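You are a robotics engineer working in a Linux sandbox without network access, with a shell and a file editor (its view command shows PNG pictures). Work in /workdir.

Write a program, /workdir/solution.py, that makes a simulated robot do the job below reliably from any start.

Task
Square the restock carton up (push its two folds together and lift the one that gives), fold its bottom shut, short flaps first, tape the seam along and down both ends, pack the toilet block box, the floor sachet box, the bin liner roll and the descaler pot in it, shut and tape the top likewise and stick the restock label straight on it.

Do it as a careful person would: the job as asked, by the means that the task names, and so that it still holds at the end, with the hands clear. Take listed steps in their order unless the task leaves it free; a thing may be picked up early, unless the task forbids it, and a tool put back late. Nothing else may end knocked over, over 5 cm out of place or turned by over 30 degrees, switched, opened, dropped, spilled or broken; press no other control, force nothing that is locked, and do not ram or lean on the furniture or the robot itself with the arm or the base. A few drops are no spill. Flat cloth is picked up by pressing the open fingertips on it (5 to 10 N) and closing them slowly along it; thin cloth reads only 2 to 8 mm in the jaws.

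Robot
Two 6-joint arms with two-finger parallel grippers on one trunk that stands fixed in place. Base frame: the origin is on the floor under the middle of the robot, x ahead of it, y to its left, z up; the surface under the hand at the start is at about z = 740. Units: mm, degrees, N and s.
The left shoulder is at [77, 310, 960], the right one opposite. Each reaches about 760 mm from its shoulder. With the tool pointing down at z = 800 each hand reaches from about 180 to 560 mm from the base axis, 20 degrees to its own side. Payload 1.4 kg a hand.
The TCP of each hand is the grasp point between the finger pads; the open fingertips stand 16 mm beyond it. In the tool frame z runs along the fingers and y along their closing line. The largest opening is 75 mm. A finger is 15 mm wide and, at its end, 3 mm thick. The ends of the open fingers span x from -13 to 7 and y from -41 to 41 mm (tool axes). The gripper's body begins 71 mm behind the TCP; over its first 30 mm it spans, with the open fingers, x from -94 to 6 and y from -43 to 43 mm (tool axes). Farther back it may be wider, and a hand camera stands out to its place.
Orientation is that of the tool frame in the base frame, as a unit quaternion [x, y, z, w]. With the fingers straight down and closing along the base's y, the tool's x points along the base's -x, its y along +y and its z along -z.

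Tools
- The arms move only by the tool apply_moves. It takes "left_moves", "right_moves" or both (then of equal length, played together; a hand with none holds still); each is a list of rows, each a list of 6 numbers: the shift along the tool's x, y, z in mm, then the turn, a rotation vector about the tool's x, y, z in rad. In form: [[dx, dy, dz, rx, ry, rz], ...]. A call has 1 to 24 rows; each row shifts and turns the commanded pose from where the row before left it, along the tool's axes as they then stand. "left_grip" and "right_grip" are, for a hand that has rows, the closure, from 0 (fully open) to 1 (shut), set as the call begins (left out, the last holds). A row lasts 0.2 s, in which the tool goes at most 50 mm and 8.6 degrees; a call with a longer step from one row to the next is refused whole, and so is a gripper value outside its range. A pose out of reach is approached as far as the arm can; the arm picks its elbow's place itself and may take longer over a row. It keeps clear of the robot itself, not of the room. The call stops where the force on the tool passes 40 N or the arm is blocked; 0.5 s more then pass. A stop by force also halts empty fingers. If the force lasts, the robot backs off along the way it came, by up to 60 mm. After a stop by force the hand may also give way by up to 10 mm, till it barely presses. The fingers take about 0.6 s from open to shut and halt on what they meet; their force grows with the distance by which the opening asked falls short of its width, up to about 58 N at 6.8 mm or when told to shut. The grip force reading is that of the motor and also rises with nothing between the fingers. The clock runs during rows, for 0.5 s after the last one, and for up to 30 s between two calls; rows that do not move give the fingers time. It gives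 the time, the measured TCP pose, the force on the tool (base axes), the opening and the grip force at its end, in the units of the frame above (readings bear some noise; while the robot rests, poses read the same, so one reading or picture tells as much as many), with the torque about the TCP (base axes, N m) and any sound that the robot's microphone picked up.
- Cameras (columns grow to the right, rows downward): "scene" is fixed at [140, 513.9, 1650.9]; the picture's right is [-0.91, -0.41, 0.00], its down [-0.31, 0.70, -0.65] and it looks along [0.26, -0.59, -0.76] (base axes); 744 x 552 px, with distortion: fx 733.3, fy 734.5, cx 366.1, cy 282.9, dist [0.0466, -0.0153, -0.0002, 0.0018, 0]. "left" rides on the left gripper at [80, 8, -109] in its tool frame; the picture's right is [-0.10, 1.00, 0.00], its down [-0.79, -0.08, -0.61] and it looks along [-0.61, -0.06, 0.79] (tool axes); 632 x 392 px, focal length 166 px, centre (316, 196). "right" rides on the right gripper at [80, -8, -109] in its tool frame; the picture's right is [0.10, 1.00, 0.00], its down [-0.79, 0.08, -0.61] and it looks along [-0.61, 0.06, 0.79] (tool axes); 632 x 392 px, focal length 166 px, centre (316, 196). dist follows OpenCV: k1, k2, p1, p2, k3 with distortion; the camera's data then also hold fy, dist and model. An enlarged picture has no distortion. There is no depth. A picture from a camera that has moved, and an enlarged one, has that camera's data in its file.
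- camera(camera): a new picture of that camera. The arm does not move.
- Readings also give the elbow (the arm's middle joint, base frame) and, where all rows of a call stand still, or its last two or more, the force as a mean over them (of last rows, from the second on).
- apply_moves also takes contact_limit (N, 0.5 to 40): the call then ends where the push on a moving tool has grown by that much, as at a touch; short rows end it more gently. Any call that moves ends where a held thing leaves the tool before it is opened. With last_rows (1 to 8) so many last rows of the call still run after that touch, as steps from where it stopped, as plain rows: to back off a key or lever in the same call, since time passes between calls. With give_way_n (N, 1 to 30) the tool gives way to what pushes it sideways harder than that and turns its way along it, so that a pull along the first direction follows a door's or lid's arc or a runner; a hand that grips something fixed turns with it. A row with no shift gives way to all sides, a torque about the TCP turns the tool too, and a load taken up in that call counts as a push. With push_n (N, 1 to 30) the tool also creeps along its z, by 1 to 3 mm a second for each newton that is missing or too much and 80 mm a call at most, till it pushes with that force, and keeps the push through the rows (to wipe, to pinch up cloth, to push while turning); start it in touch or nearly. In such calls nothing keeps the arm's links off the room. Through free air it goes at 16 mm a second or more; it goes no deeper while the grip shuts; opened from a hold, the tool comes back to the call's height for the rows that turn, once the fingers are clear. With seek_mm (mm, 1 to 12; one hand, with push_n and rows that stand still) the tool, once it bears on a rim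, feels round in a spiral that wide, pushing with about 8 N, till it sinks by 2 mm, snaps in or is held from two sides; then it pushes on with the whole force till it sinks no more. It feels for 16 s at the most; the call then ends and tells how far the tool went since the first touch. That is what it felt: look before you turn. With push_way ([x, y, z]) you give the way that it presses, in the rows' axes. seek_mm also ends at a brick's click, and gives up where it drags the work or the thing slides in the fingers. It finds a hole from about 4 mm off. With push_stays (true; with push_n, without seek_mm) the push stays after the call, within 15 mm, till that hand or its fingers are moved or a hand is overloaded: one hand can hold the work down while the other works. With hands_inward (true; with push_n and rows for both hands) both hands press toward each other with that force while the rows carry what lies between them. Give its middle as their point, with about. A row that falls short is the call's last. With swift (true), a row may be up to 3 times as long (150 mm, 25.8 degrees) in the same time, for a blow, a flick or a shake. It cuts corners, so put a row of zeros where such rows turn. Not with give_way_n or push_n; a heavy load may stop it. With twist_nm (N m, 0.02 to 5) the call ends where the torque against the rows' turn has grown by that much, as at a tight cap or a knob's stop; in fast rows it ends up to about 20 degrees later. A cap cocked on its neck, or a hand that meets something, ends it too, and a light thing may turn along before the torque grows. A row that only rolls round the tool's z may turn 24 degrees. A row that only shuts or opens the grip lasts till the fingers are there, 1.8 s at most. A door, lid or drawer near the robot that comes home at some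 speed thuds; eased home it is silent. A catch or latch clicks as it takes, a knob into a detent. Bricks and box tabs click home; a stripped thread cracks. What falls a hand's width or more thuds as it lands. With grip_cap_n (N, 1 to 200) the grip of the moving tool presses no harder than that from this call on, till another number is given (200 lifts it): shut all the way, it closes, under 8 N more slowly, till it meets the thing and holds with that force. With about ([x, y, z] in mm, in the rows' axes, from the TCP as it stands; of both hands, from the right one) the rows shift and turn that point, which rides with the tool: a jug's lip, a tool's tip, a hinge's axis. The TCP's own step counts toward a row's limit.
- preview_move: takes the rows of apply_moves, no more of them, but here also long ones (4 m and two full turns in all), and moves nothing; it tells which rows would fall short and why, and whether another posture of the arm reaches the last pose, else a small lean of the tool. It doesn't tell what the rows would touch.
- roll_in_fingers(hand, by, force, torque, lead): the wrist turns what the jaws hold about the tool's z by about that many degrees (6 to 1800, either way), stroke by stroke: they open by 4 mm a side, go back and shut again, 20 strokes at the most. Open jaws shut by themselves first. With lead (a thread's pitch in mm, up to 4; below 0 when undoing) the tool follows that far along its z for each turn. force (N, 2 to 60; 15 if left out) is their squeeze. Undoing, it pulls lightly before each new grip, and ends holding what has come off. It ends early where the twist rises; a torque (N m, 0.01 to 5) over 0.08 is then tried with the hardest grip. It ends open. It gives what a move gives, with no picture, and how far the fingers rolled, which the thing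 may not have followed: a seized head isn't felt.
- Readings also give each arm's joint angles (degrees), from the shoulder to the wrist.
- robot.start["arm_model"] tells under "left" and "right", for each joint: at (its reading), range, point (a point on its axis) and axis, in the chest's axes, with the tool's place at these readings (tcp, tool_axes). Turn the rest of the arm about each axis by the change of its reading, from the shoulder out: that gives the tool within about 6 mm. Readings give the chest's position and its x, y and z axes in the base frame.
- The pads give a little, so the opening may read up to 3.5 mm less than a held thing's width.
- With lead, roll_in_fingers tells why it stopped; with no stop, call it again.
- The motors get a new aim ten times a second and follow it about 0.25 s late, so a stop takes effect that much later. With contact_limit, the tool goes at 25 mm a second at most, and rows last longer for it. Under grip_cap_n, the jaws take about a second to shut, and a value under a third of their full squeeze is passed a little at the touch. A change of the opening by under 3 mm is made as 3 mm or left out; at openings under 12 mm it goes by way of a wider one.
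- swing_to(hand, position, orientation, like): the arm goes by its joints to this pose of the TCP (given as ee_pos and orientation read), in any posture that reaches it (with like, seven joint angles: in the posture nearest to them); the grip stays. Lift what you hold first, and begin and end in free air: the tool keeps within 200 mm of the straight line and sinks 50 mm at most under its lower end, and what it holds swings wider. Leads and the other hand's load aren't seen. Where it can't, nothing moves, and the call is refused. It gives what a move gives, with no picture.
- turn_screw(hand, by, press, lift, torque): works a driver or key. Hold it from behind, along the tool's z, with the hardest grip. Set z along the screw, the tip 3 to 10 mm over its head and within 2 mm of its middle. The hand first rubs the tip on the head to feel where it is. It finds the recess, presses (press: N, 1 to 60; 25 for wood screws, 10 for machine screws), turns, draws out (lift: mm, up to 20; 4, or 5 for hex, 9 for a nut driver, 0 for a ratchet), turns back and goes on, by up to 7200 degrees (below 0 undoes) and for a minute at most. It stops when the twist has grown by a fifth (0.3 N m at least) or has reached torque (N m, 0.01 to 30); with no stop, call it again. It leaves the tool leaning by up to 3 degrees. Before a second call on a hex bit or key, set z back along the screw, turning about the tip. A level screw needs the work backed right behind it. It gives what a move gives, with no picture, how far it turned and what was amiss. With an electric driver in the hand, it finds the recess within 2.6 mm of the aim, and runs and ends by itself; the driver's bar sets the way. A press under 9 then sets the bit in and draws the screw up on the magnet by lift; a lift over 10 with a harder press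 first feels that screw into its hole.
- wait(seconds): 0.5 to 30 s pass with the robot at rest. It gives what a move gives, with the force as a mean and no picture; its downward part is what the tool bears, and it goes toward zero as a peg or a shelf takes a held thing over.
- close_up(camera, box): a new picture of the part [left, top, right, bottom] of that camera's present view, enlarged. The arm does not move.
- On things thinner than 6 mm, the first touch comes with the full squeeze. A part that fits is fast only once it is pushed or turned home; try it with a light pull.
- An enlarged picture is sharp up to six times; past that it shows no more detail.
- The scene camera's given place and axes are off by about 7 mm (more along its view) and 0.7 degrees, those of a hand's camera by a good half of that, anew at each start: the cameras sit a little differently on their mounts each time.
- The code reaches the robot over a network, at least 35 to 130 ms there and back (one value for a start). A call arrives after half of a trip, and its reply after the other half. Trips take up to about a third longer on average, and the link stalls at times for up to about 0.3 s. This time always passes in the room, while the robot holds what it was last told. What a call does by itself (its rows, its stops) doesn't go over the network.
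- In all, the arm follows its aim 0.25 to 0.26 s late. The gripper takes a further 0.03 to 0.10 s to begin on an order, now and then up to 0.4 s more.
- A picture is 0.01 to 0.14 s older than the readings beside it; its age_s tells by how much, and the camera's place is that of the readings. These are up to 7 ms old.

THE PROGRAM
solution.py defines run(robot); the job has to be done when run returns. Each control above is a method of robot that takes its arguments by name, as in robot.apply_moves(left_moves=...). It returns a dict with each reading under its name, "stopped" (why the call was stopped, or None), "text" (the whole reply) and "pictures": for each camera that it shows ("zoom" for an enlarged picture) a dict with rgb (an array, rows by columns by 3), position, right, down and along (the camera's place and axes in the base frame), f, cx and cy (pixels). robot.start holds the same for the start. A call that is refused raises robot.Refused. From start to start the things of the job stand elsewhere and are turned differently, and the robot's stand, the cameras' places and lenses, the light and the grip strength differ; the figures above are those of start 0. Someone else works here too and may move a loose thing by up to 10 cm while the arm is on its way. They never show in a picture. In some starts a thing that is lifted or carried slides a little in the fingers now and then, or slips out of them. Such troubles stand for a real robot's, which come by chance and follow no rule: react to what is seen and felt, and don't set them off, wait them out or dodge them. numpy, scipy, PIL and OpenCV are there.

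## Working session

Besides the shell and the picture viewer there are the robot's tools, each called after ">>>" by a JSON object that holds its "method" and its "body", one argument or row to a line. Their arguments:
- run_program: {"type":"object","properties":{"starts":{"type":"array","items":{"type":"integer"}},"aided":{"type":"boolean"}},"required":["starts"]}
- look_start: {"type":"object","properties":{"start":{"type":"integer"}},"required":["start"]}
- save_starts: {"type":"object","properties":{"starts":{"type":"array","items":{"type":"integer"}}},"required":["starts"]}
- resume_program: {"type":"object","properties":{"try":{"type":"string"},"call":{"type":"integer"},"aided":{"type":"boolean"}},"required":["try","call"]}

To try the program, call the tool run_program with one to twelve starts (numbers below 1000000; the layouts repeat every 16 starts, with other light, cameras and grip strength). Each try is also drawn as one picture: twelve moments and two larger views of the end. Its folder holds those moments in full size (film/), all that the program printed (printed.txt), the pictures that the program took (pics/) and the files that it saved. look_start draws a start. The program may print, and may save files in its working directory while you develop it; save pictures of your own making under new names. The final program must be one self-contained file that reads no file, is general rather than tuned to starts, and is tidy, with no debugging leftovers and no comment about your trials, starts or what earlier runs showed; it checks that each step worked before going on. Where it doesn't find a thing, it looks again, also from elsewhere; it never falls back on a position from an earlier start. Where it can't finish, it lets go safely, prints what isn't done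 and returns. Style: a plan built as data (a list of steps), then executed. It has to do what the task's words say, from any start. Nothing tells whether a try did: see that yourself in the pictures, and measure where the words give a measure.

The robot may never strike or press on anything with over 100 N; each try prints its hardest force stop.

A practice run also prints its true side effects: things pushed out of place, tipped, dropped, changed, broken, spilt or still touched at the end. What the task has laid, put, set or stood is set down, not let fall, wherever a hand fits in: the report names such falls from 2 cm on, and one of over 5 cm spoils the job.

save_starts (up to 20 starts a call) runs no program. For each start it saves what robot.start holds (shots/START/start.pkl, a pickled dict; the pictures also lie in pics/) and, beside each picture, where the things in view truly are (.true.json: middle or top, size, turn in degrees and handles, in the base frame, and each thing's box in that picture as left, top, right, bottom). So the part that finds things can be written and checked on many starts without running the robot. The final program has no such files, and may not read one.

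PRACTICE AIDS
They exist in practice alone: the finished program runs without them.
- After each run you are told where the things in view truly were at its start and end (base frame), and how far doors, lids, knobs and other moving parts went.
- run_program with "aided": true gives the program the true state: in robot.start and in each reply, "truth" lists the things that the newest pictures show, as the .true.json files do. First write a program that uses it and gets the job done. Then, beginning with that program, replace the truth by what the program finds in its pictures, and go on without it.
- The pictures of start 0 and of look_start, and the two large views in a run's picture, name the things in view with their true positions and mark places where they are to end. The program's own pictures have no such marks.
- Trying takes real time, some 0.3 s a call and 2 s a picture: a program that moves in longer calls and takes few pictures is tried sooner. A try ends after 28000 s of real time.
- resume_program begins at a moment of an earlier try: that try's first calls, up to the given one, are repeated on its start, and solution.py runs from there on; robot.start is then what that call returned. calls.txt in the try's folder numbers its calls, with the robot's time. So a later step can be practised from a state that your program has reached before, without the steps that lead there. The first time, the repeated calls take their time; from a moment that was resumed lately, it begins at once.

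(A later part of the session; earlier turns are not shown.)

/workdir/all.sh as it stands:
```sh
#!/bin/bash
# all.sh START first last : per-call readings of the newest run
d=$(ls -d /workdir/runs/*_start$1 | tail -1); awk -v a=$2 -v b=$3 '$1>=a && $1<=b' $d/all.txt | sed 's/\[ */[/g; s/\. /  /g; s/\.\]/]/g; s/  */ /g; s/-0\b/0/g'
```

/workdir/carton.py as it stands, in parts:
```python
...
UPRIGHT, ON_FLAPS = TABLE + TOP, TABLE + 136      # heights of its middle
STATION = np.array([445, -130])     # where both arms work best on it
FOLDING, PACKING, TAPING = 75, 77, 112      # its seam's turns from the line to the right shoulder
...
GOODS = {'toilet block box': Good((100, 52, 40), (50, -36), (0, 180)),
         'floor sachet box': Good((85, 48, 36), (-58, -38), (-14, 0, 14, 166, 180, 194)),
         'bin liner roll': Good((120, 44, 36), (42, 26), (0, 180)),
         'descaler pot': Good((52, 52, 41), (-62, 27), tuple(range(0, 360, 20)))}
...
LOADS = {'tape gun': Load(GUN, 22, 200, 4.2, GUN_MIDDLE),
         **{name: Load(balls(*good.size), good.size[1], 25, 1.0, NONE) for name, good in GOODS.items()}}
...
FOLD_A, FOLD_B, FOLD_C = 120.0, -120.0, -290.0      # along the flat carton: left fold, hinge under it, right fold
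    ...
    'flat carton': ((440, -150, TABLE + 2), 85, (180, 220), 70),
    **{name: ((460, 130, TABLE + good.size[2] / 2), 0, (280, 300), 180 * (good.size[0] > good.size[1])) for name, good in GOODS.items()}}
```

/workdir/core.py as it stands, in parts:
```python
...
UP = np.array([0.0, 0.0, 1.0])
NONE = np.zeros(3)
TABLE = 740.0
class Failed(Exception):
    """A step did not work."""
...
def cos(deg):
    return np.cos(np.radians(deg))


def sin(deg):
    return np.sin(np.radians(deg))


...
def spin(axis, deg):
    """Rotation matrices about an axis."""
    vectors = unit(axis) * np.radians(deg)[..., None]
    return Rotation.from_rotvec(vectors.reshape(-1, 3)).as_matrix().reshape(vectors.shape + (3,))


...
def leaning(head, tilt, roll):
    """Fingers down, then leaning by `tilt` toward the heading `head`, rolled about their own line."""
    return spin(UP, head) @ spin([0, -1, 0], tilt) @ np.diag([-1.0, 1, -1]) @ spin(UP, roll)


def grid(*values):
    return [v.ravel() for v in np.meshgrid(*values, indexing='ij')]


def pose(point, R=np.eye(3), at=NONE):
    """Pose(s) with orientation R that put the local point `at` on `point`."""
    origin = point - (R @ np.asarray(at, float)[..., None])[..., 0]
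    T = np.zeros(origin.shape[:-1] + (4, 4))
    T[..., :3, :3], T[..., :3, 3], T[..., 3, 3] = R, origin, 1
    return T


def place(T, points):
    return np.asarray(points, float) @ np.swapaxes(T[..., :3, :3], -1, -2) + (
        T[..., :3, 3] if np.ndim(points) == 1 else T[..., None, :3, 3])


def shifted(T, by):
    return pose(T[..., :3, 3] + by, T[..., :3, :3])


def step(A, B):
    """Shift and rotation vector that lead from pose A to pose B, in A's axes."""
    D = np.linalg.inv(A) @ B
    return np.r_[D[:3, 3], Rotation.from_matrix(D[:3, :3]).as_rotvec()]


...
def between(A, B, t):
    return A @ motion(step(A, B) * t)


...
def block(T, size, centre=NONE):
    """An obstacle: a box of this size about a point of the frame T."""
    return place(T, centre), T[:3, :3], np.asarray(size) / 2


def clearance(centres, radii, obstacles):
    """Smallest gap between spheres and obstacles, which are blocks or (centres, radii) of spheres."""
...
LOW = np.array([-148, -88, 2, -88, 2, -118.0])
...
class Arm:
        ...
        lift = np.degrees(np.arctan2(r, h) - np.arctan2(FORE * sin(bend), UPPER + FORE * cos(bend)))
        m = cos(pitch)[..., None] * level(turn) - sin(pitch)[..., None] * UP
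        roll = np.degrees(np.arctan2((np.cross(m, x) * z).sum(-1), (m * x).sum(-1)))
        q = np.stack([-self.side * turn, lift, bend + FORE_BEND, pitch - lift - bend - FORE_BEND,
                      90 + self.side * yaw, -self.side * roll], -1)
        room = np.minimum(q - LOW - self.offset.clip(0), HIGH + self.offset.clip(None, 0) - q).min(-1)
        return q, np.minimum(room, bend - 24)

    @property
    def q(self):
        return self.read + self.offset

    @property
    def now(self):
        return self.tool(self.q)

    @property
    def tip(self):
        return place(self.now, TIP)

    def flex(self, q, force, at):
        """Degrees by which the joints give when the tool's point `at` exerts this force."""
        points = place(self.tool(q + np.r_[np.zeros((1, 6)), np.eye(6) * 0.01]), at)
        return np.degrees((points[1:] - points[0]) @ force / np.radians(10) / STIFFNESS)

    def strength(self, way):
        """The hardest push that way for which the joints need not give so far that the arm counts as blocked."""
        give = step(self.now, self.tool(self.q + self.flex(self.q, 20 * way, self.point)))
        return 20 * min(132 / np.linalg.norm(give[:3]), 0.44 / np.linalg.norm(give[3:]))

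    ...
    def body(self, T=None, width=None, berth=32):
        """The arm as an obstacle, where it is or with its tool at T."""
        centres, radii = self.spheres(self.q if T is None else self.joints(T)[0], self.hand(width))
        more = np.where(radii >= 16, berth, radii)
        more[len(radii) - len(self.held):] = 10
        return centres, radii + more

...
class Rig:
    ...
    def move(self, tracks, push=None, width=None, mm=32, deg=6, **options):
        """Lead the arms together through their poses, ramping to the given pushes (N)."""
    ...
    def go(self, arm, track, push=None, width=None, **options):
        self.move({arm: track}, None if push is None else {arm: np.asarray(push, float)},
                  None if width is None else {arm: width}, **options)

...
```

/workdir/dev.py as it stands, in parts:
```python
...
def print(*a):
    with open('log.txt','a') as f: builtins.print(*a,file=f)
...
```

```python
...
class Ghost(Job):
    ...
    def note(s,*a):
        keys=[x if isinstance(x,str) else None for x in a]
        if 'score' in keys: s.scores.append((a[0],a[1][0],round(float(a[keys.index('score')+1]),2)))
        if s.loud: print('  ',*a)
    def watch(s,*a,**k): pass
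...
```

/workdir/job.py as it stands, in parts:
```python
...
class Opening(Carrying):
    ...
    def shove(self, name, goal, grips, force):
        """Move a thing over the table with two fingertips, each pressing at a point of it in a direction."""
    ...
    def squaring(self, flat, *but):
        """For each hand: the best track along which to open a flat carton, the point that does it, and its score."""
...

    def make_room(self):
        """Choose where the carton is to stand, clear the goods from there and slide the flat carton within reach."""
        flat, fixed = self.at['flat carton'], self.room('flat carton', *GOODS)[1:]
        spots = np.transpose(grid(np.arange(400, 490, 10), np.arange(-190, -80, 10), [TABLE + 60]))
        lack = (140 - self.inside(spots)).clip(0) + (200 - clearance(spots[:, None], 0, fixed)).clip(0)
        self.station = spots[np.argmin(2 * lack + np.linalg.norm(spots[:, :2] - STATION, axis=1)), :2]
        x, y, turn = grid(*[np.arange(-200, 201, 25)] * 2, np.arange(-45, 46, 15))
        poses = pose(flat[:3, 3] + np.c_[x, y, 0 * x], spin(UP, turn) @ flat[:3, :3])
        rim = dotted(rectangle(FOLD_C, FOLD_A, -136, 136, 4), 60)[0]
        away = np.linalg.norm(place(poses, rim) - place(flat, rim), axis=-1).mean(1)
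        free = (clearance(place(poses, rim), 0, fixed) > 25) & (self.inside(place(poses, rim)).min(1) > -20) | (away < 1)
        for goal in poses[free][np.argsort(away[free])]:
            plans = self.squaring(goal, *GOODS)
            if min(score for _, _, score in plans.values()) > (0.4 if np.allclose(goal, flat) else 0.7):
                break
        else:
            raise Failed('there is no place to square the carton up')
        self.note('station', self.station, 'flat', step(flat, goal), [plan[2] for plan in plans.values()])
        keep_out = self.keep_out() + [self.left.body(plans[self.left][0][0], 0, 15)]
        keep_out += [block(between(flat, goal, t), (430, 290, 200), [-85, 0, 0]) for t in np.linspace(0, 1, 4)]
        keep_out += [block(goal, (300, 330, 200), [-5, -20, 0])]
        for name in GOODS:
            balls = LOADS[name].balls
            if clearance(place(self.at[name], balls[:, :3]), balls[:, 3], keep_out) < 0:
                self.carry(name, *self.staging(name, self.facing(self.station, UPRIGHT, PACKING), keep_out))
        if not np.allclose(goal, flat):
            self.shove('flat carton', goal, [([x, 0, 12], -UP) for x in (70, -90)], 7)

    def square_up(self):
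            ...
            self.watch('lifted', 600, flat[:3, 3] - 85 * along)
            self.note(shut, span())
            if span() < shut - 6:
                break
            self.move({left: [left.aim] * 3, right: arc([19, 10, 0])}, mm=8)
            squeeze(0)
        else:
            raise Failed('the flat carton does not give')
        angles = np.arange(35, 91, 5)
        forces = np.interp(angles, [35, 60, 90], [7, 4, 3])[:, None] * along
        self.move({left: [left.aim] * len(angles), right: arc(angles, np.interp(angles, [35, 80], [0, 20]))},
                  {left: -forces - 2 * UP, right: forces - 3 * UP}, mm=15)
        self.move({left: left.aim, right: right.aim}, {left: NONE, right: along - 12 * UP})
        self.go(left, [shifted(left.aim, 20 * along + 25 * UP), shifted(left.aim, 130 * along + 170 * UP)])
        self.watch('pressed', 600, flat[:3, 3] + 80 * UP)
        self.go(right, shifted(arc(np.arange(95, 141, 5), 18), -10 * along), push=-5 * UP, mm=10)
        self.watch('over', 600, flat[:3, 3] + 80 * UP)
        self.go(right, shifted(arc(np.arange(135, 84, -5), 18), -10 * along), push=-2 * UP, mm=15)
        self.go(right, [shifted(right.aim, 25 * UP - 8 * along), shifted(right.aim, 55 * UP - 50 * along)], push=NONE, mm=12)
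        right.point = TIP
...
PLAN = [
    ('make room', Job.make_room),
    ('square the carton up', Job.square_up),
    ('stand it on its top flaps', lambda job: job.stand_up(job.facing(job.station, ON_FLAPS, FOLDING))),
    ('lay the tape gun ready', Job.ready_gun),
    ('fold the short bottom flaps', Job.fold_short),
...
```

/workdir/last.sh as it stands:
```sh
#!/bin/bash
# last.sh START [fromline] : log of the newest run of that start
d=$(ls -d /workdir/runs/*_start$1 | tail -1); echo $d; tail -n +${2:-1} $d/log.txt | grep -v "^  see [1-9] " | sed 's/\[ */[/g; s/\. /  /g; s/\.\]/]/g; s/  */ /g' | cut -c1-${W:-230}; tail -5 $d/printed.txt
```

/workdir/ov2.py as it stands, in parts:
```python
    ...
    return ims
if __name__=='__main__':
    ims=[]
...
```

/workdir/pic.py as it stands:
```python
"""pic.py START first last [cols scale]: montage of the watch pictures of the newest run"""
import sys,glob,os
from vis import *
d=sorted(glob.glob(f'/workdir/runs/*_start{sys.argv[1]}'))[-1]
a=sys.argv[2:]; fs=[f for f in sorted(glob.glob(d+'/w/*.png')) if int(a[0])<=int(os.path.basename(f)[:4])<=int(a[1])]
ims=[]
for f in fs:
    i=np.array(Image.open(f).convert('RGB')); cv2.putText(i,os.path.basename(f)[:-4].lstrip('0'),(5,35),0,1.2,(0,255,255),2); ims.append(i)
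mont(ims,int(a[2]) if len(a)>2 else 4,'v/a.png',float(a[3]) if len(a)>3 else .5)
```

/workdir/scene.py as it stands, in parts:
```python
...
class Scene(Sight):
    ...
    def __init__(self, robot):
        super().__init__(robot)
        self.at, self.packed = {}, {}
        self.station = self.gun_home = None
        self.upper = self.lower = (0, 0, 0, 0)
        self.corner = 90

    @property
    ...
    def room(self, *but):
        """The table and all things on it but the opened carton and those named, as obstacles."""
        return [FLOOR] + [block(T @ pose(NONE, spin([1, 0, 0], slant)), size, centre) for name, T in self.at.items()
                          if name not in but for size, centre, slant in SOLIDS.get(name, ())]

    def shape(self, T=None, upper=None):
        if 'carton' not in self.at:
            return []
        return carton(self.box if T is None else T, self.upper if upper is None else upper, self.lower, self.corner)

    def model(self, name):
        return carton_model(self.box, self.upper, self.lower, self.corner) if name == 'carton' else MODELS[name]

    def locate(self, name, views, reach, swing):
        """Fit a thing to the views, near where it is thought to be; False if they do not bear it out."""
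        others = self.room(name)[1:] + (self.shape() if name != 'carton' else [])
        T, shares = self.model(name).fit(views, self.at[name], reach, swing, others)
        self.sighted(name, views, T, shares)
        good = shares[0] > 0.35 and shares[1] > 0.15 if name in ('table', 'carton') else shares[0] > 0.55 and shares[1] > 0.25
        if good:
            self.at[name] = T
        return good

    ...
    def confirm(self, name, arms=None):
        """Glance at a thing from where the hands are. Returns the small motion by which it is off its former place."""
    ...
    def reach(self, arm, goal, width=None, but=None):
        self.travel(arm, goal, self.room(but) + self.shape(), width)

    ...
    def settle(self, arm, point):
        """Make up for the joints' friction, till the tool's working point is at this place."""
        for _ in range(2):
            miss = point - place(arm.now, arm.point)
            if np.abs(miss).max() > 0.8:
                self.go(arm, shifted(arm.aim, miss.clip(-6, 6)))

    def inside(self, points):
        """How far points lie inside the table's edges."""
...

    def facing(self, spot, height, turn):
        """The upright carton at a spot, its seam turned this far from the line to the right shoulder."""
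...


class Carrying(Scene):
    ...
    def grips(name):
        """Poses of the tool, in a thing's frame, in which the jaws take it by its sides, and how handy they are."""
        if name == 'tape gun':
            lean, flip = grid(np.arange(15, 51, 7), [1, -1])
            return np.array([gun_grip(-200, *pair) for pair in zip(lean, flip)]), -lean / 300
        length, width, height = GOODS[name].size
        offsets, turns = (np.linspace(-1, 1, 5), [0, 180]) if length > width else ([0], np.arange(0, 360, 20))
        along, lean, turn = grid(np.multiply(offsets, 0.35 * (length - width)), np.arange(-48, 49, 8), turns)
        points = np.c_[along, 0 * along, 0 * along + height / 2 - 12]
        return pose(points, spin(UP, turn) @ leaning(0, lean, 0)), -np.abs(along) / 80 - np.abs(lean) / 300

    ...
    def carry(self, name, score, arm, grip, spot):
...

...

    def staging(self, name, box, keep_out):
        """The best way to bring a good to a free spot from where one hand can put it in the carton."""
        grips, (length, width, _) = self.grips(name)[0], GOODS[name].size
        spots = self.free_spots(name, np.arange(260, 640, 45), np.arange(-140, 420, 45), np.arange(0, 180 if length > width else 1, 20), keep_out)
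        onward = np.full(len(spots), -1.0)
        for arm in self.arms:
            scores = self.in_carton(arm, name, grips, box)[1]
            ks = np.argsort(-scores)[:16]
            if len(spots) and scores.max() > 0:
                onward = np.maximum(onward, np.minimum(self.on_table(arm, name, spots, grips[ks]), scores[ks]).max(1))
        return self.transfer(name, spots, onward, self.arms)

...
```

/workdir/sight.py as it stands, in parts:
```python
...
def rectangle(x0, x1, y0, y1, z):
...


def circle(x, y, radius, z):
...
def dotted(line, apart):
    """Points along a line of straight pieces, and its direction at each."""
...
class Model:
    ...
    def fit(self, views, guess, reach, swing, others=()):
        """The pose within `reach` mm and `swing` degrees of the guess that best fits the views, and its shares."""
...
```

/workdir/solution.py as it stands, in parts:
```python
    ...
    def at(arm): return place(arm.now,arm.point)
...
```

>>> {"method": "run_program", "body": {
  "starts": [9,2],
  "aided": true
}}

```text
start 9: the program ran to its end; ended at 66 s after 35 calls; force stops 0; side effects: descaler pot is still touched; picture: runs/057_start9/film.png
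truly, at the start (base frame, mm): restock carton middle [520.0, -235.0, 742.0], turned -90.0 degrees; toilet block box middle [388.0, -42.0, 760.0], turned -91.0 degrees; restock carton inside top [475.0, -235.0, 828.0], turned -90.0 degrees; floor sachet box middle [515.0, -21.0, 758.0], turned 132.0 degrees; bin liner roll middle [508.0, 161.0, 758.0], turned -145.0 degrees; descaler pot middle [609.0, 25.0, 760.0], turned 66.0 degrees; restock label middle [695.0, 15.0, 815.0], turned -90.0 degrees; restock carton left bottom flap middle [430.0, -200.0, 749.0], turned to 0.0 degrees (shut 90.0, open 0.0); restock carton front bottom flap middle [426.0, -235.0, 742.0], turned to 0.0 degrees (shut 90.0, open 0.0); restock carton left wall middle [520.0, -200.0, 749.0], turned to 2.0 degrees (shut 90.0, open 0.0); restock carton back bottom flap middle [426.0, -405.0, 752.0], turned to 0.0 degrees (shut 90.0, open 0.0); restock carton back wall middle [520.0, -405.0, 752.0], turned to 178.0 degrees (shut 90.0, open 0.0); restock carton left top flap middle [610.0, -200.0, 749.0], turned to 0.0 degrees (shut 90.0, open 0.0); restock carton front top flap middle [614.0, -235.0, 742.0], turned to 0.0 degrees (shut 90.0, open 0.0); restock carton back top flap middle [614.0, -405.0, 752.0], turned to 0.0 degrees (shut 90.0, open 0.0)
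truly, at the end (base frame, mm): restock carton middle [520.0, -235.0, 742.0], turned -90.0 degrees; toilet block box middle [389.0, 81.0, 760.0], turned 161.0 degrees; restock carton inside top [475.0, -235.0, 828.0], turned -90.0 degrees; floor sachet box middle [393.0, 224.0, 758.0], turned 80.0 degrees; bin liner roll middle [508.0, 161.0, 758.0], turned -145.0 degrees; descaler pot middle [628.0, 29.0, 761.0], turned 73.0 degrees; restock label middle [695.0, 15.0, 815.0], turned -90.0 degrees; label feeder middle [721.0, 15.0, 777.0], turned -90.0 degrees; restock carton left top flap middle [610.0, -200.0, 749.0], turned to 0.0 degrees (shut 90.0, open 0.0); restock carton left wall middle [520.0, -200.0, 749.0], turned to 2.0 degrees (shut 90.0, open 0.0); restock carton front top flap middle [614.0, -235.0, 742.0], turned to 0.0 degrees (shut 90.0, open 0.0); restock carton back bottom flap middle [426.0, -405.0, 752.0], turned to 0.0 degrees (shut 90.0, open 0.0); restock carton left bottom flap middle [430.0, -200.0, 749.0], turned to 0.0 degrees (shut 90.0, open 0.0); restock carton front bottom flap middle [426.0, -235.0, 742.0], turned to 0.0 degrees (shut 90.0, open 0.0); restock carton back wall middle [520.0, -405.0, 752.0], turned to 178.0 degrees (shut 90.0, open 0.0); restock carton back top flap middle [614.0, -405.0, 752.0], turned to 0.0 degrees (shut 90.0, open 0.0)
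truly, parts that move: restock carton left bottom flap turns from 90 (shut) to 0 (open) degrees: 0 at the start, 0 to 0 on the way, 0 at the end; restock carton front bottom flap turns from 90 (shut) to 0 (open) degrees: 0 at the start, 0 to 0 on the way, 0 at the end; restock carton left wall turns from 90 (shut) to 0 (open) degrees: 2 at the start, 2 to 2 on the way, 2 at the end; restock carton back bottom flap turns from 90 (shut) to 0 (open) degrees: 0 at the start, 0 to 0 on the way, 0 at the end; restock carton back wall turns from 90 (shut) to 0 (open) degrees: 178 at the start, 178 to 178 on the way, 178 at the end; restock carton left top flap turns from 90 (shut) to 0 (open) degrees: 0 at the start, 0 to 0 on the way, 0 at the end; restock carton front top flap turns from 90 (shut) to 0 (open) degrees: 0 at the start, 0 to 0 on the way, 0 at the end; restock carton back top flap turns from 90 (shut) to 0 (open) degrees: 0 at the start, 0 to 0 on the way, 0 at the end

start 2: the program ran to its end; ended at 120 s after 121 calls; force stops 0; side effects: restock carton back is still touched; picture: runs/057_start2/film.png
truly, at the start (base frame, mm): restock carton middle [373.0, -120.0, 742.0], turned -97.0 degrees; toilet block box middle [296.0, 132.0, 760.0], turned -75.0 degrees; restock carton inside top [329.0, -114.0, 828.0], turned -97.0 degrees; floor sachet box middle [403.0, 83.0, 758.0], turned -142.0 degrees; bin liner roll middle [275.0, 302.0, 758.0], turned -86.0 degrees; descaler pot middle [372.0, 310.0, 760.0], turned 21.0 degrees; restock label middle [579.0, 194.0, 815.0], turned -105.0 degrees; restock carton left bottom flap middle [288.0, -74.0, 749.0], turned to 0.0 degrees (shut 90.0, open 0.0); restock carton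 front bottom flap middle [280.0, -108.0, 742.0], turned to 0.0 degrees (shut 90.0, open 0.0); restock carton left wall middle [378.0, -85.0, 749.0], turned to 2.0 degrees (shut 90.0, open 0.0); restock carton back bottom flap middle [258.0, -277.0, 752.0], turned to 0.0 degrees (shut 90.0, open 0.0); label feeder middle [604.0, 187.0, 777.0], turned -105.0 degrees; restock carton left top flap middle [467.0, -97.0, 749.0], turned to 0.0 degrees (shut 90.0, open 0.0); restock carton front top flap middle [466.0, -132.0, 742.0], turned to 0.0 degrees (shut 90.0, open 0.0); restock carton back wall middle [352.0, -288.0, 752.0], turned to 178.0 degrees (shut 90.0, open 0.0); restock carton right bottom flap middle [258.0, -312.0, 745.0], turned to -0.0 degrees (shut 90.0, open 0.0)
truly, at the end (base frame, mm): restock carton middle [364.0, -122.0, 744.0], turned -94.0 degrees; toilet block box middle [296.0, 132.0, 760.0], turned -75.0 degrees; restock carton inside top [320.0, -121.0, 831.0], turned -94.0 degrees; floor sachet box middle [440.0, 223.0, 758.0], turned 100.0 degrees; bin liner roll middle [275.0, 302.0, 758.0], turned -86.0 degrees; descaler pot middle [372.0, 310.0, 760.0], turned 21.0 degrees; restock label middle [579.0, 194.0, 815.0], turned -105.0 degrees; restock carton right wall middle [350.0, -327.0, 743.0], turned to 2.0 degrees (shut 90.0, open 0.0); restock carton back wall middle [353.0, -292.0, 751.0], turned to 178.0 degrees (shut 90.0, open 0.0); restock carton right bottom flap middle [260.0, -321.0, 743.0], turned to 0.0 degrees (shut 90.0, open 0.0); restock carton left wall middle [367.0, -88.0, 752.0], turned to 2.0 degrees (shut 90.0, open 0.0); restock carton back bottom flap middle [259.0, -286.0, 751.0], turned to 0.0 degrees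 (shut 90.0, open 0.0); restock carton left bottom flap middle [277.0, -81.0, 752.0], turned to 0.0 degrees (shut 90.0, open 0.0); restock carton back top flap middle [446.0, -299.0, 751.0], turned to 0.0 degrees (shut 90.0, open 0.0); restock carton left top flap middle [457.0, -94.0, 752.0], turned to 0.0 degrees (shut 90.0, open 0.0); restock carton front bottom flap middle [271.0, -116.0, 744.0], turned to 0.1 degrees (shut 90.0, open 0.0)
truly, parts that move: restock carton left bottom flap turns from 90 (shut) to 0 (open) degrees: 0 at the start, 0 to 0 on the way, 0 at the end; restock carton front bottom flap turns from 90 (shut) to 0 (open) degrees: 0 at the start, 0 to 0.1 on the way, 0.1 at the end; restock carton left wall turns from 90 (shut) to 0 (open) degrees: 2 at the start, 2 to 6.3 on the way, 2 at the end; restock carton back bottom flap turns from 90 (shut) to 0 (open) degrees: 0 at the start, 0 to 0 on the way, 0 at the end; restock carton left top flap turns from 90 (shut) to 0 (open) degrees: 0 at the start, 0 to 0 on the way, 0 at the end; restock carton front top flap turns from 90 (shut) to 0 (open) degrees: 0 at the start, 0 to 0 on the way, 0 at the end; restock carton back wall turns from 90 (shut) to 0 (open) degrees: 178 at the start, 173.7 to 178 on the way, 178 at the end; restock carton right bottom flap turns from 90 (shut) to 0 (open) degrees: -0 at the start, -0 to -0 on the way, 0 at the end
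```

```bash
cd /workdir; ./last.sh 9 | tail -22 | cut -c1-200; sed 's/np.float64//g' runs/057_start2/log.txt | grep -E "RISE|table|home|^left|^right|Fail|Err"; python3 pic.py 2 20 200 4 .5
```

```text
lowered #28 t50 | l [391 215 749] err [-3 1 -4] F[-2 -0 -0] w48 | r [303 -450 987] err [-1 1 -1] F[1 -2 0] w75
 [513 -313 709] hd 73 z [98 -8 -16] bB0 bT0 bW178 fB0 lB0 lW2 
 carry descaler pot score 0.16 left [620 130] 0
gripped #35 t65 | l [631 8 787] err [13 -5 27] F[-4 2 6] w0 | r [303 -450 987] err [-2 1 -1] F[2 -1 1] w75
 [520 -303 715] hd 90 z [100 -0 0] bB0 bT0 bW178 fB0 fT0 lB0 lT0 lW2 
Traceback (most recent call last):
 File "/workdir/devjob.py", line 89, in run
 try: f(robot)
 ~^^^^^^^
 File "solution.py", line 6, in run
 j.make_room()
 ~~~~~~~~~~~^^
 File "/workdir/job.py", line 73, in make_room
 self.carry(name, *self.staging(name, self.facing(self.station, UPRIGHT, PACKING), keep_out))
 ~~~~~~~~~~^^^^^^^^^^^^^^^^^^^^^^^^^^^^^^^^^^^^^^^^^^^^^^^^^^^^^^^^^^^^^^^^^^^^^^^^^^^^^^^^^^
 File "/workdir/scene.py", line 200, in carry
 self.fetch(name, arm, grip)
 ~~~~~~~~~~^^^^^^^^^^^^^^^^^
 File "/workdir/scene.py", line 177, in fetch
 raise Failed(f'the {name} is not in the jaws')
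core.Failed: the descaler pot is not in the jaws

left [  9.4 -68.8 -71.9] [-99.1   0.2 -13.1]
right [ 27.1  45.8 -84.7] [-95.7  22.7 -18.3]
table [386.5  11.8 745.2] [ 337.2 -423.1  746.1] strength [(33.14564867470619), (21.543346184051796)]
home [0.2 5.5 0. ] 410.02 [2.0, 178.0, [374.0, -108.0, 742.0], 752.0]
RISE 4 [3.1 3.2 3.8] 406.1 [(12, (5.3), 17, 2.0, 760.0), (15, (7.0), 18, 2.0, 761.0), (18, (8.3), 18, 2.0, 761.0), (21, (10.4), 18, 2.0, 761.0), (24, (11.9), 20, 2.0, 762.0)] L [-5.1 -4.6  2.6]
RISE 5 [4.5 3.3 3.5] 406.1 [(12, (5.3), 14, 2.0, 759.0), (15, (6.8), 15, 2.0, 759.0), (18, (8.5), 15, 2.0, 759.0), (21, (9.9), 16, 2.0, 759.0), (24, (11.6), 16, 2.0, 759.0)] L [-5.9 -4.4  2.5]
RISE 6 [5.5 4.3 3.9] 406.6 [(12, (5.8), 13, 2.0, 759.0), (15, (7.3), 14, 2.0, 759.0), (18, (9.0), 16, 2.0, 760.0), (21, (10.8), 16, 2.0, 760.0), (24, (12.2), 17, 2.0, 760.0)] L [-5.8 -4.4  2.1]
RISE 7 [7.  7.4 8. ] 407.2 [(12, (5.6), 20, 5.2, 761.0)] L [-4.9 -1.7  0.8]
RISE 8 [6.4 7.4 8.7] 405.8 [(12, (4.8), 21, 2.0, 760.0), (15, (7.2), 21, 6.2, 764.0)] L [-5.1 -2.2  1.4]
RISE 9 [ 8.3 10.7 14.3] 390.2 [(12, (65.7), 40, 2.0, 750.0)] L [-16.6 -16.4   1. ]
```

View /workdir/v/a.png

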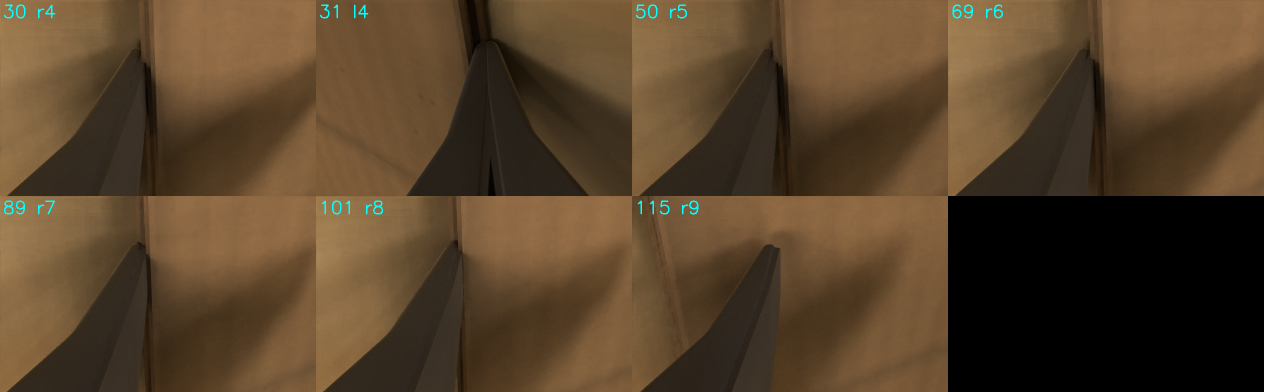

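```bash
cd /workdir && grep -n "see" runs/057_start9/log.txt; ./all.sh 9 28 36 | cut -c1-110; python3 pic.py 9 0 200 3 .55
```

```text
4:  see 1 toilet block box 1 [387. -38. 760.] -91 [76. 62.] ERR [-1.  4.  0.] 0.4
10:  see 2 floor sachet box 1 [514. -29. 758.] 131 [76. 55.] ERR [-1. -8.  0.] -0.7
16:  see 3 descaler pot 1 [611.  18. 760.] -35 [80. 46.] ERR [ 2. -7.  0.] 78.8
29 51.1 | l [391 215 749] e[-3 2 -4] P[0 0 0] F[0 -1 1] w72 q[9 31 119 30 66 -91] | r [303 -450 987] e[-1 1 -1
30 52.5 | l [394 214 816] e[0 0 -1] P[0 0 0] F[-1 0 -2] w72 q[9 22 114 44 66 -91] | r [303 -450 987] e[-1 1 -1
31 58.3 | l [620 22 827] e[4 -2 3] P[0 0 0] F[7 -4 0] w75 q[31 59 55 29 109 25] | r [303 -450 987] e[-1 1 -1] 
33 61.1 | l [612 19 796] e[-6 6 36] P[0 0 0] F[-13 5 15] w74 q[27 59 62 21 86 -6] | r [303 -450 987] e[-1 1 -1
34 65.3 | l [631 8 787] e[13 -5 27] P[0 0 0] F[-4 2 6] w0 q[27 61 63 12 84 -6] | r [303 -450 987] e[-2 1 -1] P
```

View /workdir/v/a.png

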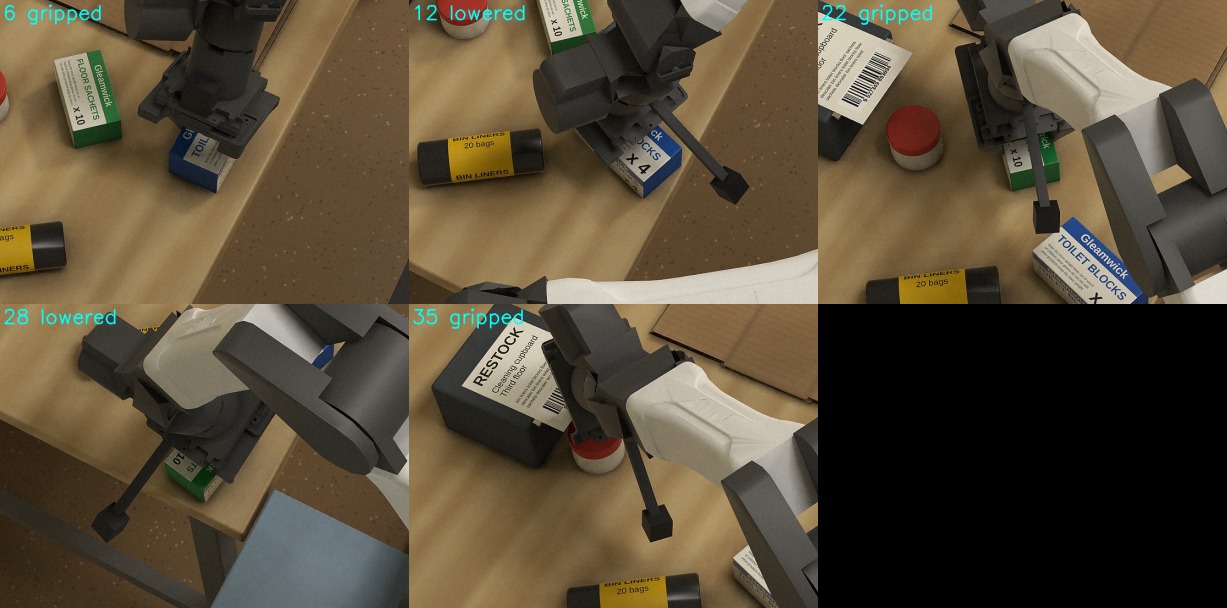

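```bash
cd /workdir
cat > p5.py <<'E'
from ghost import *
import cv2
def draw(g,extra=(),keep=(),spots=None):
    im=np.full((520,640,3),255,np.uint8)
    P=lambda p:np.int32(np.c_[280-p[:,1]*.45,480-p[:,0]*.5*.9])
    def blk(b,col):
        c,R,h=b; pts=c+np.array([(x,y,z) for x in(-1,1) for y in (-1,1) for z in (-1,1)])*h@R.T
        cv2.polylines(im,[cv2.convexHull(P(pts))],True,col)
    blk(block(g.at['table'],(650,1200,1)),(150,150,150))
    for b in g.room('table')[1:]+g.shape(): blk(b,(0,0,0))
    for k in keep:
        if len(k)==3: blk(k,(0,0,255))
        else:
            for c,r in zip(*k):
                if c[2]-r<790: cv2.circle(im,tuple(map(int,P(c[None])[0])),int(r*.45),(0,0,255))
    if spots is not None and len(spots):
        for p in P(spots[:,:3,3]): cv2.circle(im,tuple(map(int,p)),2,(0,160,0),-1)
    for s in (300,-300): cv2.circle(im,tuple(map(int,P(np.array([[60,s,0]]))[0])),5,(255,0,0),-1)
    return im
if __name__=='__main__':
    ims=[]
    for L in map(int,sys.argv[1:]):
        g=Ghost(L); fs=g.free_spots; D={}
        def free(name,xs,ys,t,keep):
            s=fs(name,xs,ys,t,keep); D.update(keep=keep,spots=s,name=name); D.setdefault('im',draw(g,keep=keep,spots=s)); return s
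        g.free_spots=free
        try: g.make_room()
        except Failed as e: print(L,e)
        im=D.get('im',draw(g)); cv2.putText(im,str(L),(5,30),0,1,(0,0,0)); ims.append(im)
    while len(ims)%3: ims.append(ims[0]*0)
    cv2.imwrite('v/a.png',np.vstack([np.hstack(ims[i:i+3]) for i in range(0,len(ims),3)])[::1,::1])
E
python3 p5.py 5 6 8 11 12 0
```

```text
5 there is no place to put the bin liner roll
6 there is no place to put the toilet block box
8 there is no place to put the toilet block box
11 there is no place to put the toilet block box
12 there is no place to put the toilet block box
0 there is no place to put the bin liner roll
```

View /workdir/v/a.png

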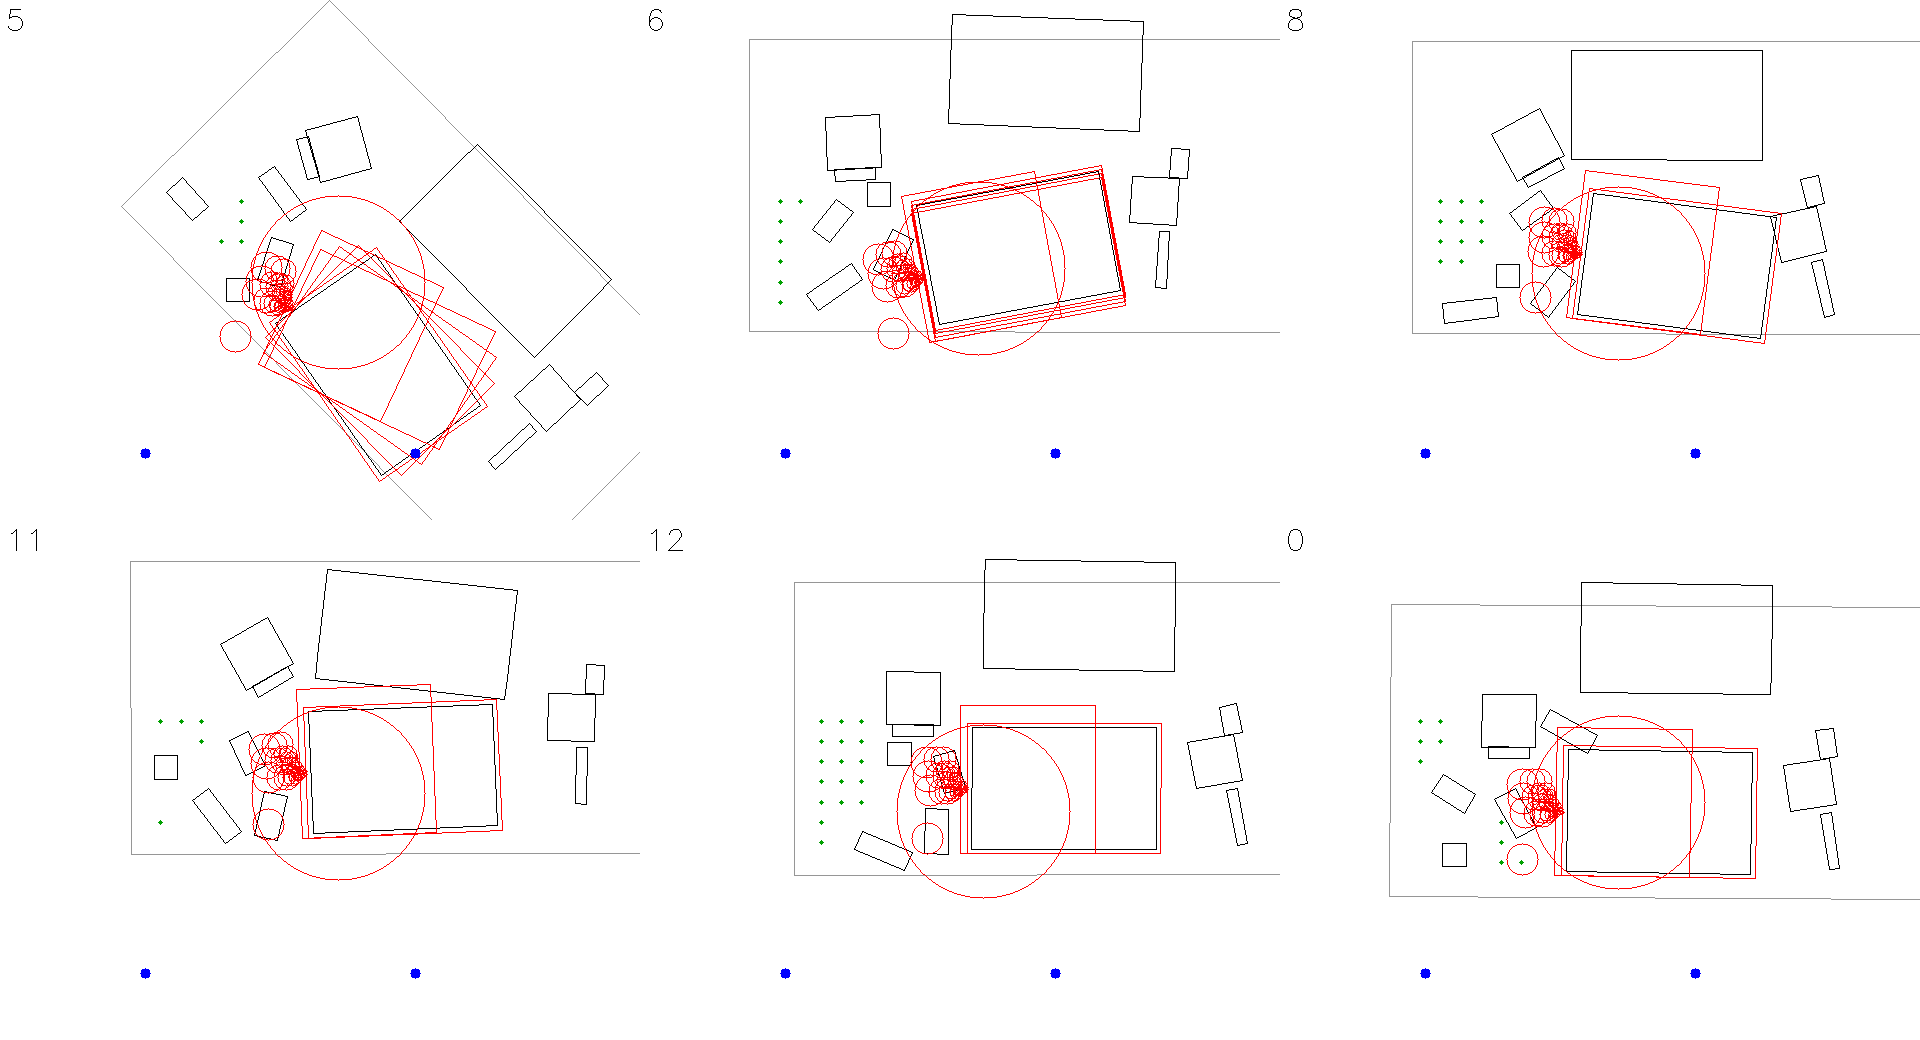

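```bash
cd /workdir && python3 - <<'E'
s=open('job.py').read()
a=s.index("    def make_room(self):"); b=s.index("        angles = np.arange(35, 91, 5)")
new='''    def choose_station(self, *but):
        """The spot nearest to the arms' favourite where the carton has room to stand and turn."""
        spots = np.transpose(grid(np.arange(400, 490, 10), np.arange(-190, -80, 10), [TABLE + 20]))
        lack = (140 - self.inside(spots)).clip(0) + (185 - clearance(spots[:, None] + [NONE, 40 * UP], 0, self.room('flat carton', *but)[1:])).clip(0)
        self.station = spots[np.argmin(2 * lack + np.linalg.norm(spots[:, :2] - STATION, axis=1)), :2]

    def squaring_place(self):
        """The pose nearest to the flat carton's own at which both hands reach its folds well."""
        flat = self.at['flat carton']
        x, y, turn = grid(*[np.arange(-200, 201, 25)] * 2, np.arange(-45, 46, 15))
        poses = pose(flat[:3, 3] + np.c_[x, y, 0 * x], spin(UP, turn) @ flat[:3, :3])
        rim = dotted(rectangle(FOLD_C, FOLD_A, -136, 136, 4), 60)[0]
        away = np.linalg.norm(place(poses, rim) - place(flat, rim), axis=-1).mean(1)
        free = clearance(place(poses, rim), 0, self.room('flat carton', *GOODS)[1:]) > 25
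        free = free & (self.inside(place(poses, rim)).min(1) > -20) | (away < 1)
        for goal in poses[free][np.argsort(away[free])]:
            if min(score for _, _, score in self.squaring(goal, *GOODS).values()) > (0.5 if np.allclose(goal, flat) else 1.1):
                return goal
        raise Failed('there is no place to square the carton up')

    def make_room(self):
        """Choose where the carton is to stand, clear the goods from there and slide the flat carton within reach."""
        self.choose_station(*GOODS)
        flat, goal = self.at['flat carton'], self.squaring_place()
        self.note('station', self.station, 'flat', step(flat, goal))
        keep_out = self.keep_out() + [self.left.body(self.squaring(goal, *GOODS)[self.left][0][0], 0, 15)]
        keep_out += [block(between(flat, goal, t), (440, 300, 200), [-80, 0, 0]) for t in np.linspace(0, 1, 4)]
        box = self.facing(self.station, UPRIGHT, PACKING)
        for name in [*GOODS] * 2:
            balls = LOADS[name].balls
            if clearance(place(self.at[name], balls[:, :3]), balls[:, 3], keep_out) < -5:
                way = self.staging(name, box, keep_out, 0.45)
                if way[0] > 0.15:
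                    self.carry(name, *way)
        self.choose_station()
        if not np.allclose(goal, flat):
            self.shove('flat carton', goal, [([x, 0, 12], -UP) for x in (70, -90)], 7)

    def square_up(self):
        """Push the two folds together, lift the one that gives, and bend the walls over till they stay square."""
        left, right = self.arms
        plans = self.squaring(self.at['flat carton'])
        self.note('square', 'both', 'score', min(plan[2] for plan in plans.values()))
        if min(score for _, _, score in plans.values()) <= 0:
            raise Failed('the hands cannot reach the folds')
        for arm, (track, _, _) in plans.items():
            self.reach(arm, shifted(track[0], 70 * UP), 40 * (arm is right))
        self.confirm('flat carton')
        flat, right.point = self.at['flat carton'], plans[right][1]
        along = flat[:3, 0]

        def to(arm, point):
            return pose(point, plans[arm][0][0, :3, :3], arm.point)

        def arc(angles, lower=0):
            angles, lower = np.asarray(angles), np.asarray(lower)
            return to(right, fold + np.outer(172 - 172 * cos(angles) - 0.5 * lower, along) + np.outer(172 * sin(angles) - lower, UP))

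        def squeeze(force, track):
            track = np.reshape(track, (-1, 4, 4))
            self.move({left: [left.aim] * len(track), right: track}, {left: -force * along - 8 * UP, right: force * along}, mm=4)
            if np.linalg.norm(right.working - place(right.aim, right.point)) > 12 + force:
                raise Failed('a fingertip has slipped off its fold')
            return np.linalg.norm(left.working - right.working)

        spots = {left: place(flat, [FOLD_A + 11, 0, 0]), right: place(flat, [FOLD_C - 16, 0, 0])}
        self.move({arm: to(arm, spot + np.outer([25, 8], UP)) for arm, spot in spots.items()}, mm=10)
        self.move({arm: to(arm, spot) for arm, spot in spots.items()}, dict.fromkeys(self.arms, -2 * UP), mm=3)
        table = right.working[2]
        self.note('table', left.working, right.working)
        if max(table, left.working[2]) > TABLE + 12:
            raise Failed('a fingertip has not come down on the table')
        self.move({left: to(left, left.working), right: to(right, right.working + 6 * UP)}, {left: -8 * UP, right: NONE})
        fold = np.r_[(left.working - (FOLD_A - FOLD_C + 4) * along)[:2], table + 5]
        self.go(right, to(right, fold), mm=4)
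        self.go(right, to(right, fold + 3 * along), push=3 * along, mm=4)
        fold, hardest = right.working - 1.5 * along, min(20, right.strength(along))
        for rise in np.array([7, 6, 8, 5, 8.8]) - self.attempt % 3:
            fold[2], miss = table + rise, 0
            for _ in range(4):
                self.go(right, to(right, fold - 7 * along - miss * UP), push=NONE, mm=3)
                self.go(right, shifted(right.aim, 9 * along), mm=2)
                self.note(rise, right.working - fold)
                if abs(right.working[2] - fold[2]) < 1:
                    break
                miss += 0.8 * (right.working[2] - fold[2])
            squeeze(4, right.aim)
            shut = squeeze(10, to(right, right.working - 1.5 * along + UP))
            squeeze(hardest, shifted(right.aim, 10 * UP))
            self.go(right, arc([8, 14]), mm=4)
            span = squeeze(10, arc([22, 30]))
            self.watch('lifted', 600, flat[:3, 3] - 85 * along)
            self.note(shut, span)
            if span < shut - 7:
                break
            squeeze(4, arc([20, 10, 0]))
        else:
            raise Failed('the flat carton does not give')
        flat = shifted(flat, along * ((left.working - flat[:3, 3]) @ along - FOLD_A))
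'''
s=s[:a]+new+s[b:]
s=s.replace("{left: -forces - 2 * UP, right: forces - 3 * UP}, mm=15)","{left: -forces - 6 * UP, right: forces - 3 * UP}, mm=15)")
open('job.py','w').write(s)

s=open('core.py').read()
s=s.replace('''    def flex(self, q, force, at):''','''    @property
    def working(self):
        """Where the tool's working point is."""
        return place(self.now, self.point)

    def flex(self, q, force, at):''')
open('core.py','w').write(s)

s=open('scene.py').read()
s=s.replace("miss = point - place(arm.now, arm.point)","miss = point - arm.working")
s=s.replace("        self.corner = 90\n","        self.corner, self.attempt = 90, 0\n",1)
s=s.replace("def staging(self, name, box, keep_out):","def staging(self, name, box, keep_out, least=-1.0):")
s=s.replace("onward = np.full(len(spots), -1.0)","onward = least - np.linalg.norm(spots[:, :3, 3] - self.at[name][:3, 3], axis=1) / 4000")
s=s.replace("np.arange(260, 640, 45), np.arange(-140, 420, 45)","np.arange(260, 640, 45), np.arange(-455, 420, 45)")
s=s.replace("T, shares = self.model(name).fit(views, self.at[name], reach, swing, others)","T, shares = self.model(name).fit(views, self.at[name], reach, swing * (name != 'descaler pot'), others)")
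s=s.replace('''        along, lean, turn = grid(np.multiply(offsets, 0.35 * (length - width)), np.arange(-48, 49, 8), turns)
        points = np.c_[along, 0 * along, 0 * along + height / 2 - 12]
        return pose(points, spin(UP, turn) @ leaning(0, lean, 0)), -np.abs(along) / 80 - np.abs(lean) / 300''','''        along, lean, turn = grid(np.multiply(offsets, 0.35 * (length - width)), np.arange(-48, 49, 8), turns)
        points = np.c_[along, 0 * along, 0 * along + height / 2 - 12]
        return pose(points, spin(UP, turn) @ leaning(0, lean, 0)), -np.abs(along) / 80 - np.abs(lean) / 300''')
open('scene.py','w').write(s)
s=open('carton.py').read()
s=s.replace("0, (280, 300), 180 * (good.size[0] > good.size[1])) for","0, (280, 300), 180) for")
open('carton.py','w').write(s)
s=open('g5.py').read()
print(s)
E
cat > g6.py <<'E'
from ghost import *
import time
def short(L,only=None):
    g=Ghost(L); o=[]; t0=time.time()
    for k,(name,f) in enumerate(PLAN):
        g.scores=[]; e=''
        try: f(g)
        except Failed as x: e=' FAILED '+str(x)
        s=[x for x in g.scores if x[0]!='LOW']; lo=[x[2] for x in g.scores if x[0]=='LOW']
        if k in (0,1,3,10,16,17) or e or any(x[2]<.4 for x in s): o.append(f'[{k}] '+' '.join(f'{x[0][:4]}:{x[1]}{x[2]}' for x in s if k in (0,1,3,10,16,17) or x[2]<.4)+(f' LOW{min(lo)}' if lo else '')+e)
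        if e or k==only: break
    print(L,g.station,*o,flush=True)
if __name__=='__main__':
    for L in map(int,sys.argv[2:]): short(L,int(sys.argv[1]))
E
(python3 g6.py 1 0 1 2 3 4 5 6 7 > g_a.txt 2>&1 &) ; python3 g6.py 1 8 9 10 11 12 13 14 15 > g_b.txt 2>&1; sleep 3; cat g_a.txt g_b.txt
```

```text
from ghost import *
import time
for L in map(int,sys.argv[1:]):
    g=Ghost(L); print('== layout',L); t0=time.time(); o=[]
    for name,f in PLAN:
        g.scores=[]; t=time.time(); e=''
        try: f(g)
        except Failed as x: e=' FAILED '+str(x)
        s=[x for x in g.scores if x[0]!='LOW']; lo=[x[2] for x in g.scores if x[0]=='LOW']
        print('  ',name[:22].ljust(22),f'{time.time()-t:3.0f}s',*[f'{x[0][:5]}:{x[1]}{x[2]}' for x in s],f'LOW{min(lo)}' if lo else '',e,g.station if name=='make room' else '',flush=True)
        if e: break

0 [ 400. -170.] [0] carr:t0.81 [1] squa:b1.04
1 [ 470. -130.] [0] carr:t0.43 move:l1.6 move:r1.68 [1] squa:b1.24
2 [ 420. -130.] [0] carr:f0.94 [1] squa:b1.33
3 [ 420. -130.] [0]  [1] squa:b1.01
4 [ 440. -130.] [0]  [1] squa:b0.95
5 [ 430. -140.] [0] carr:t0.42 move:l1.1 move:r1.84 [1] squa:b1.07 LOW-24.0
6 [ 470. -130.] [0] carr:t0.39 move:l2.08 move:r1.5 [1] squa:b1.12
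7 [ 440. -130.] [0] carr:d0.59 [1] squa:b1.06
8 [ 460. -130.] [0] carr:t0.4 [1] squa:b1.03
9 [ 470. -130.] [0] carr:t0.4 carr:f0.65 carr:d0.43 [1] squa:b1.13
10 [ 420. -140.] [0] carr:t0.38 carr:f0.96 move:l1.58 move:r1.62 [1] squa:b1.11
11 [ 460. -130.] [0] carr:t0.39 carr:f0.66 [1] squa:b1.33
12 [ 430. -130.] [0] carr:t0.41 carr:f0.96 carr:b0.39 carr:d0.67 [1] squa:b1.2
13 [ 440. -130.] [0] carr:t0.38 carr:b0.65 [1] squa:b1.12
14 [ 440. -130.] [0] carr:t0.81 [1] squa:b0.89 LOW-0.1
15 [ 440. -130.] [0] carr:t0.57 carr:f0.88 carr:d0.59 [1] squa:b1.07
```

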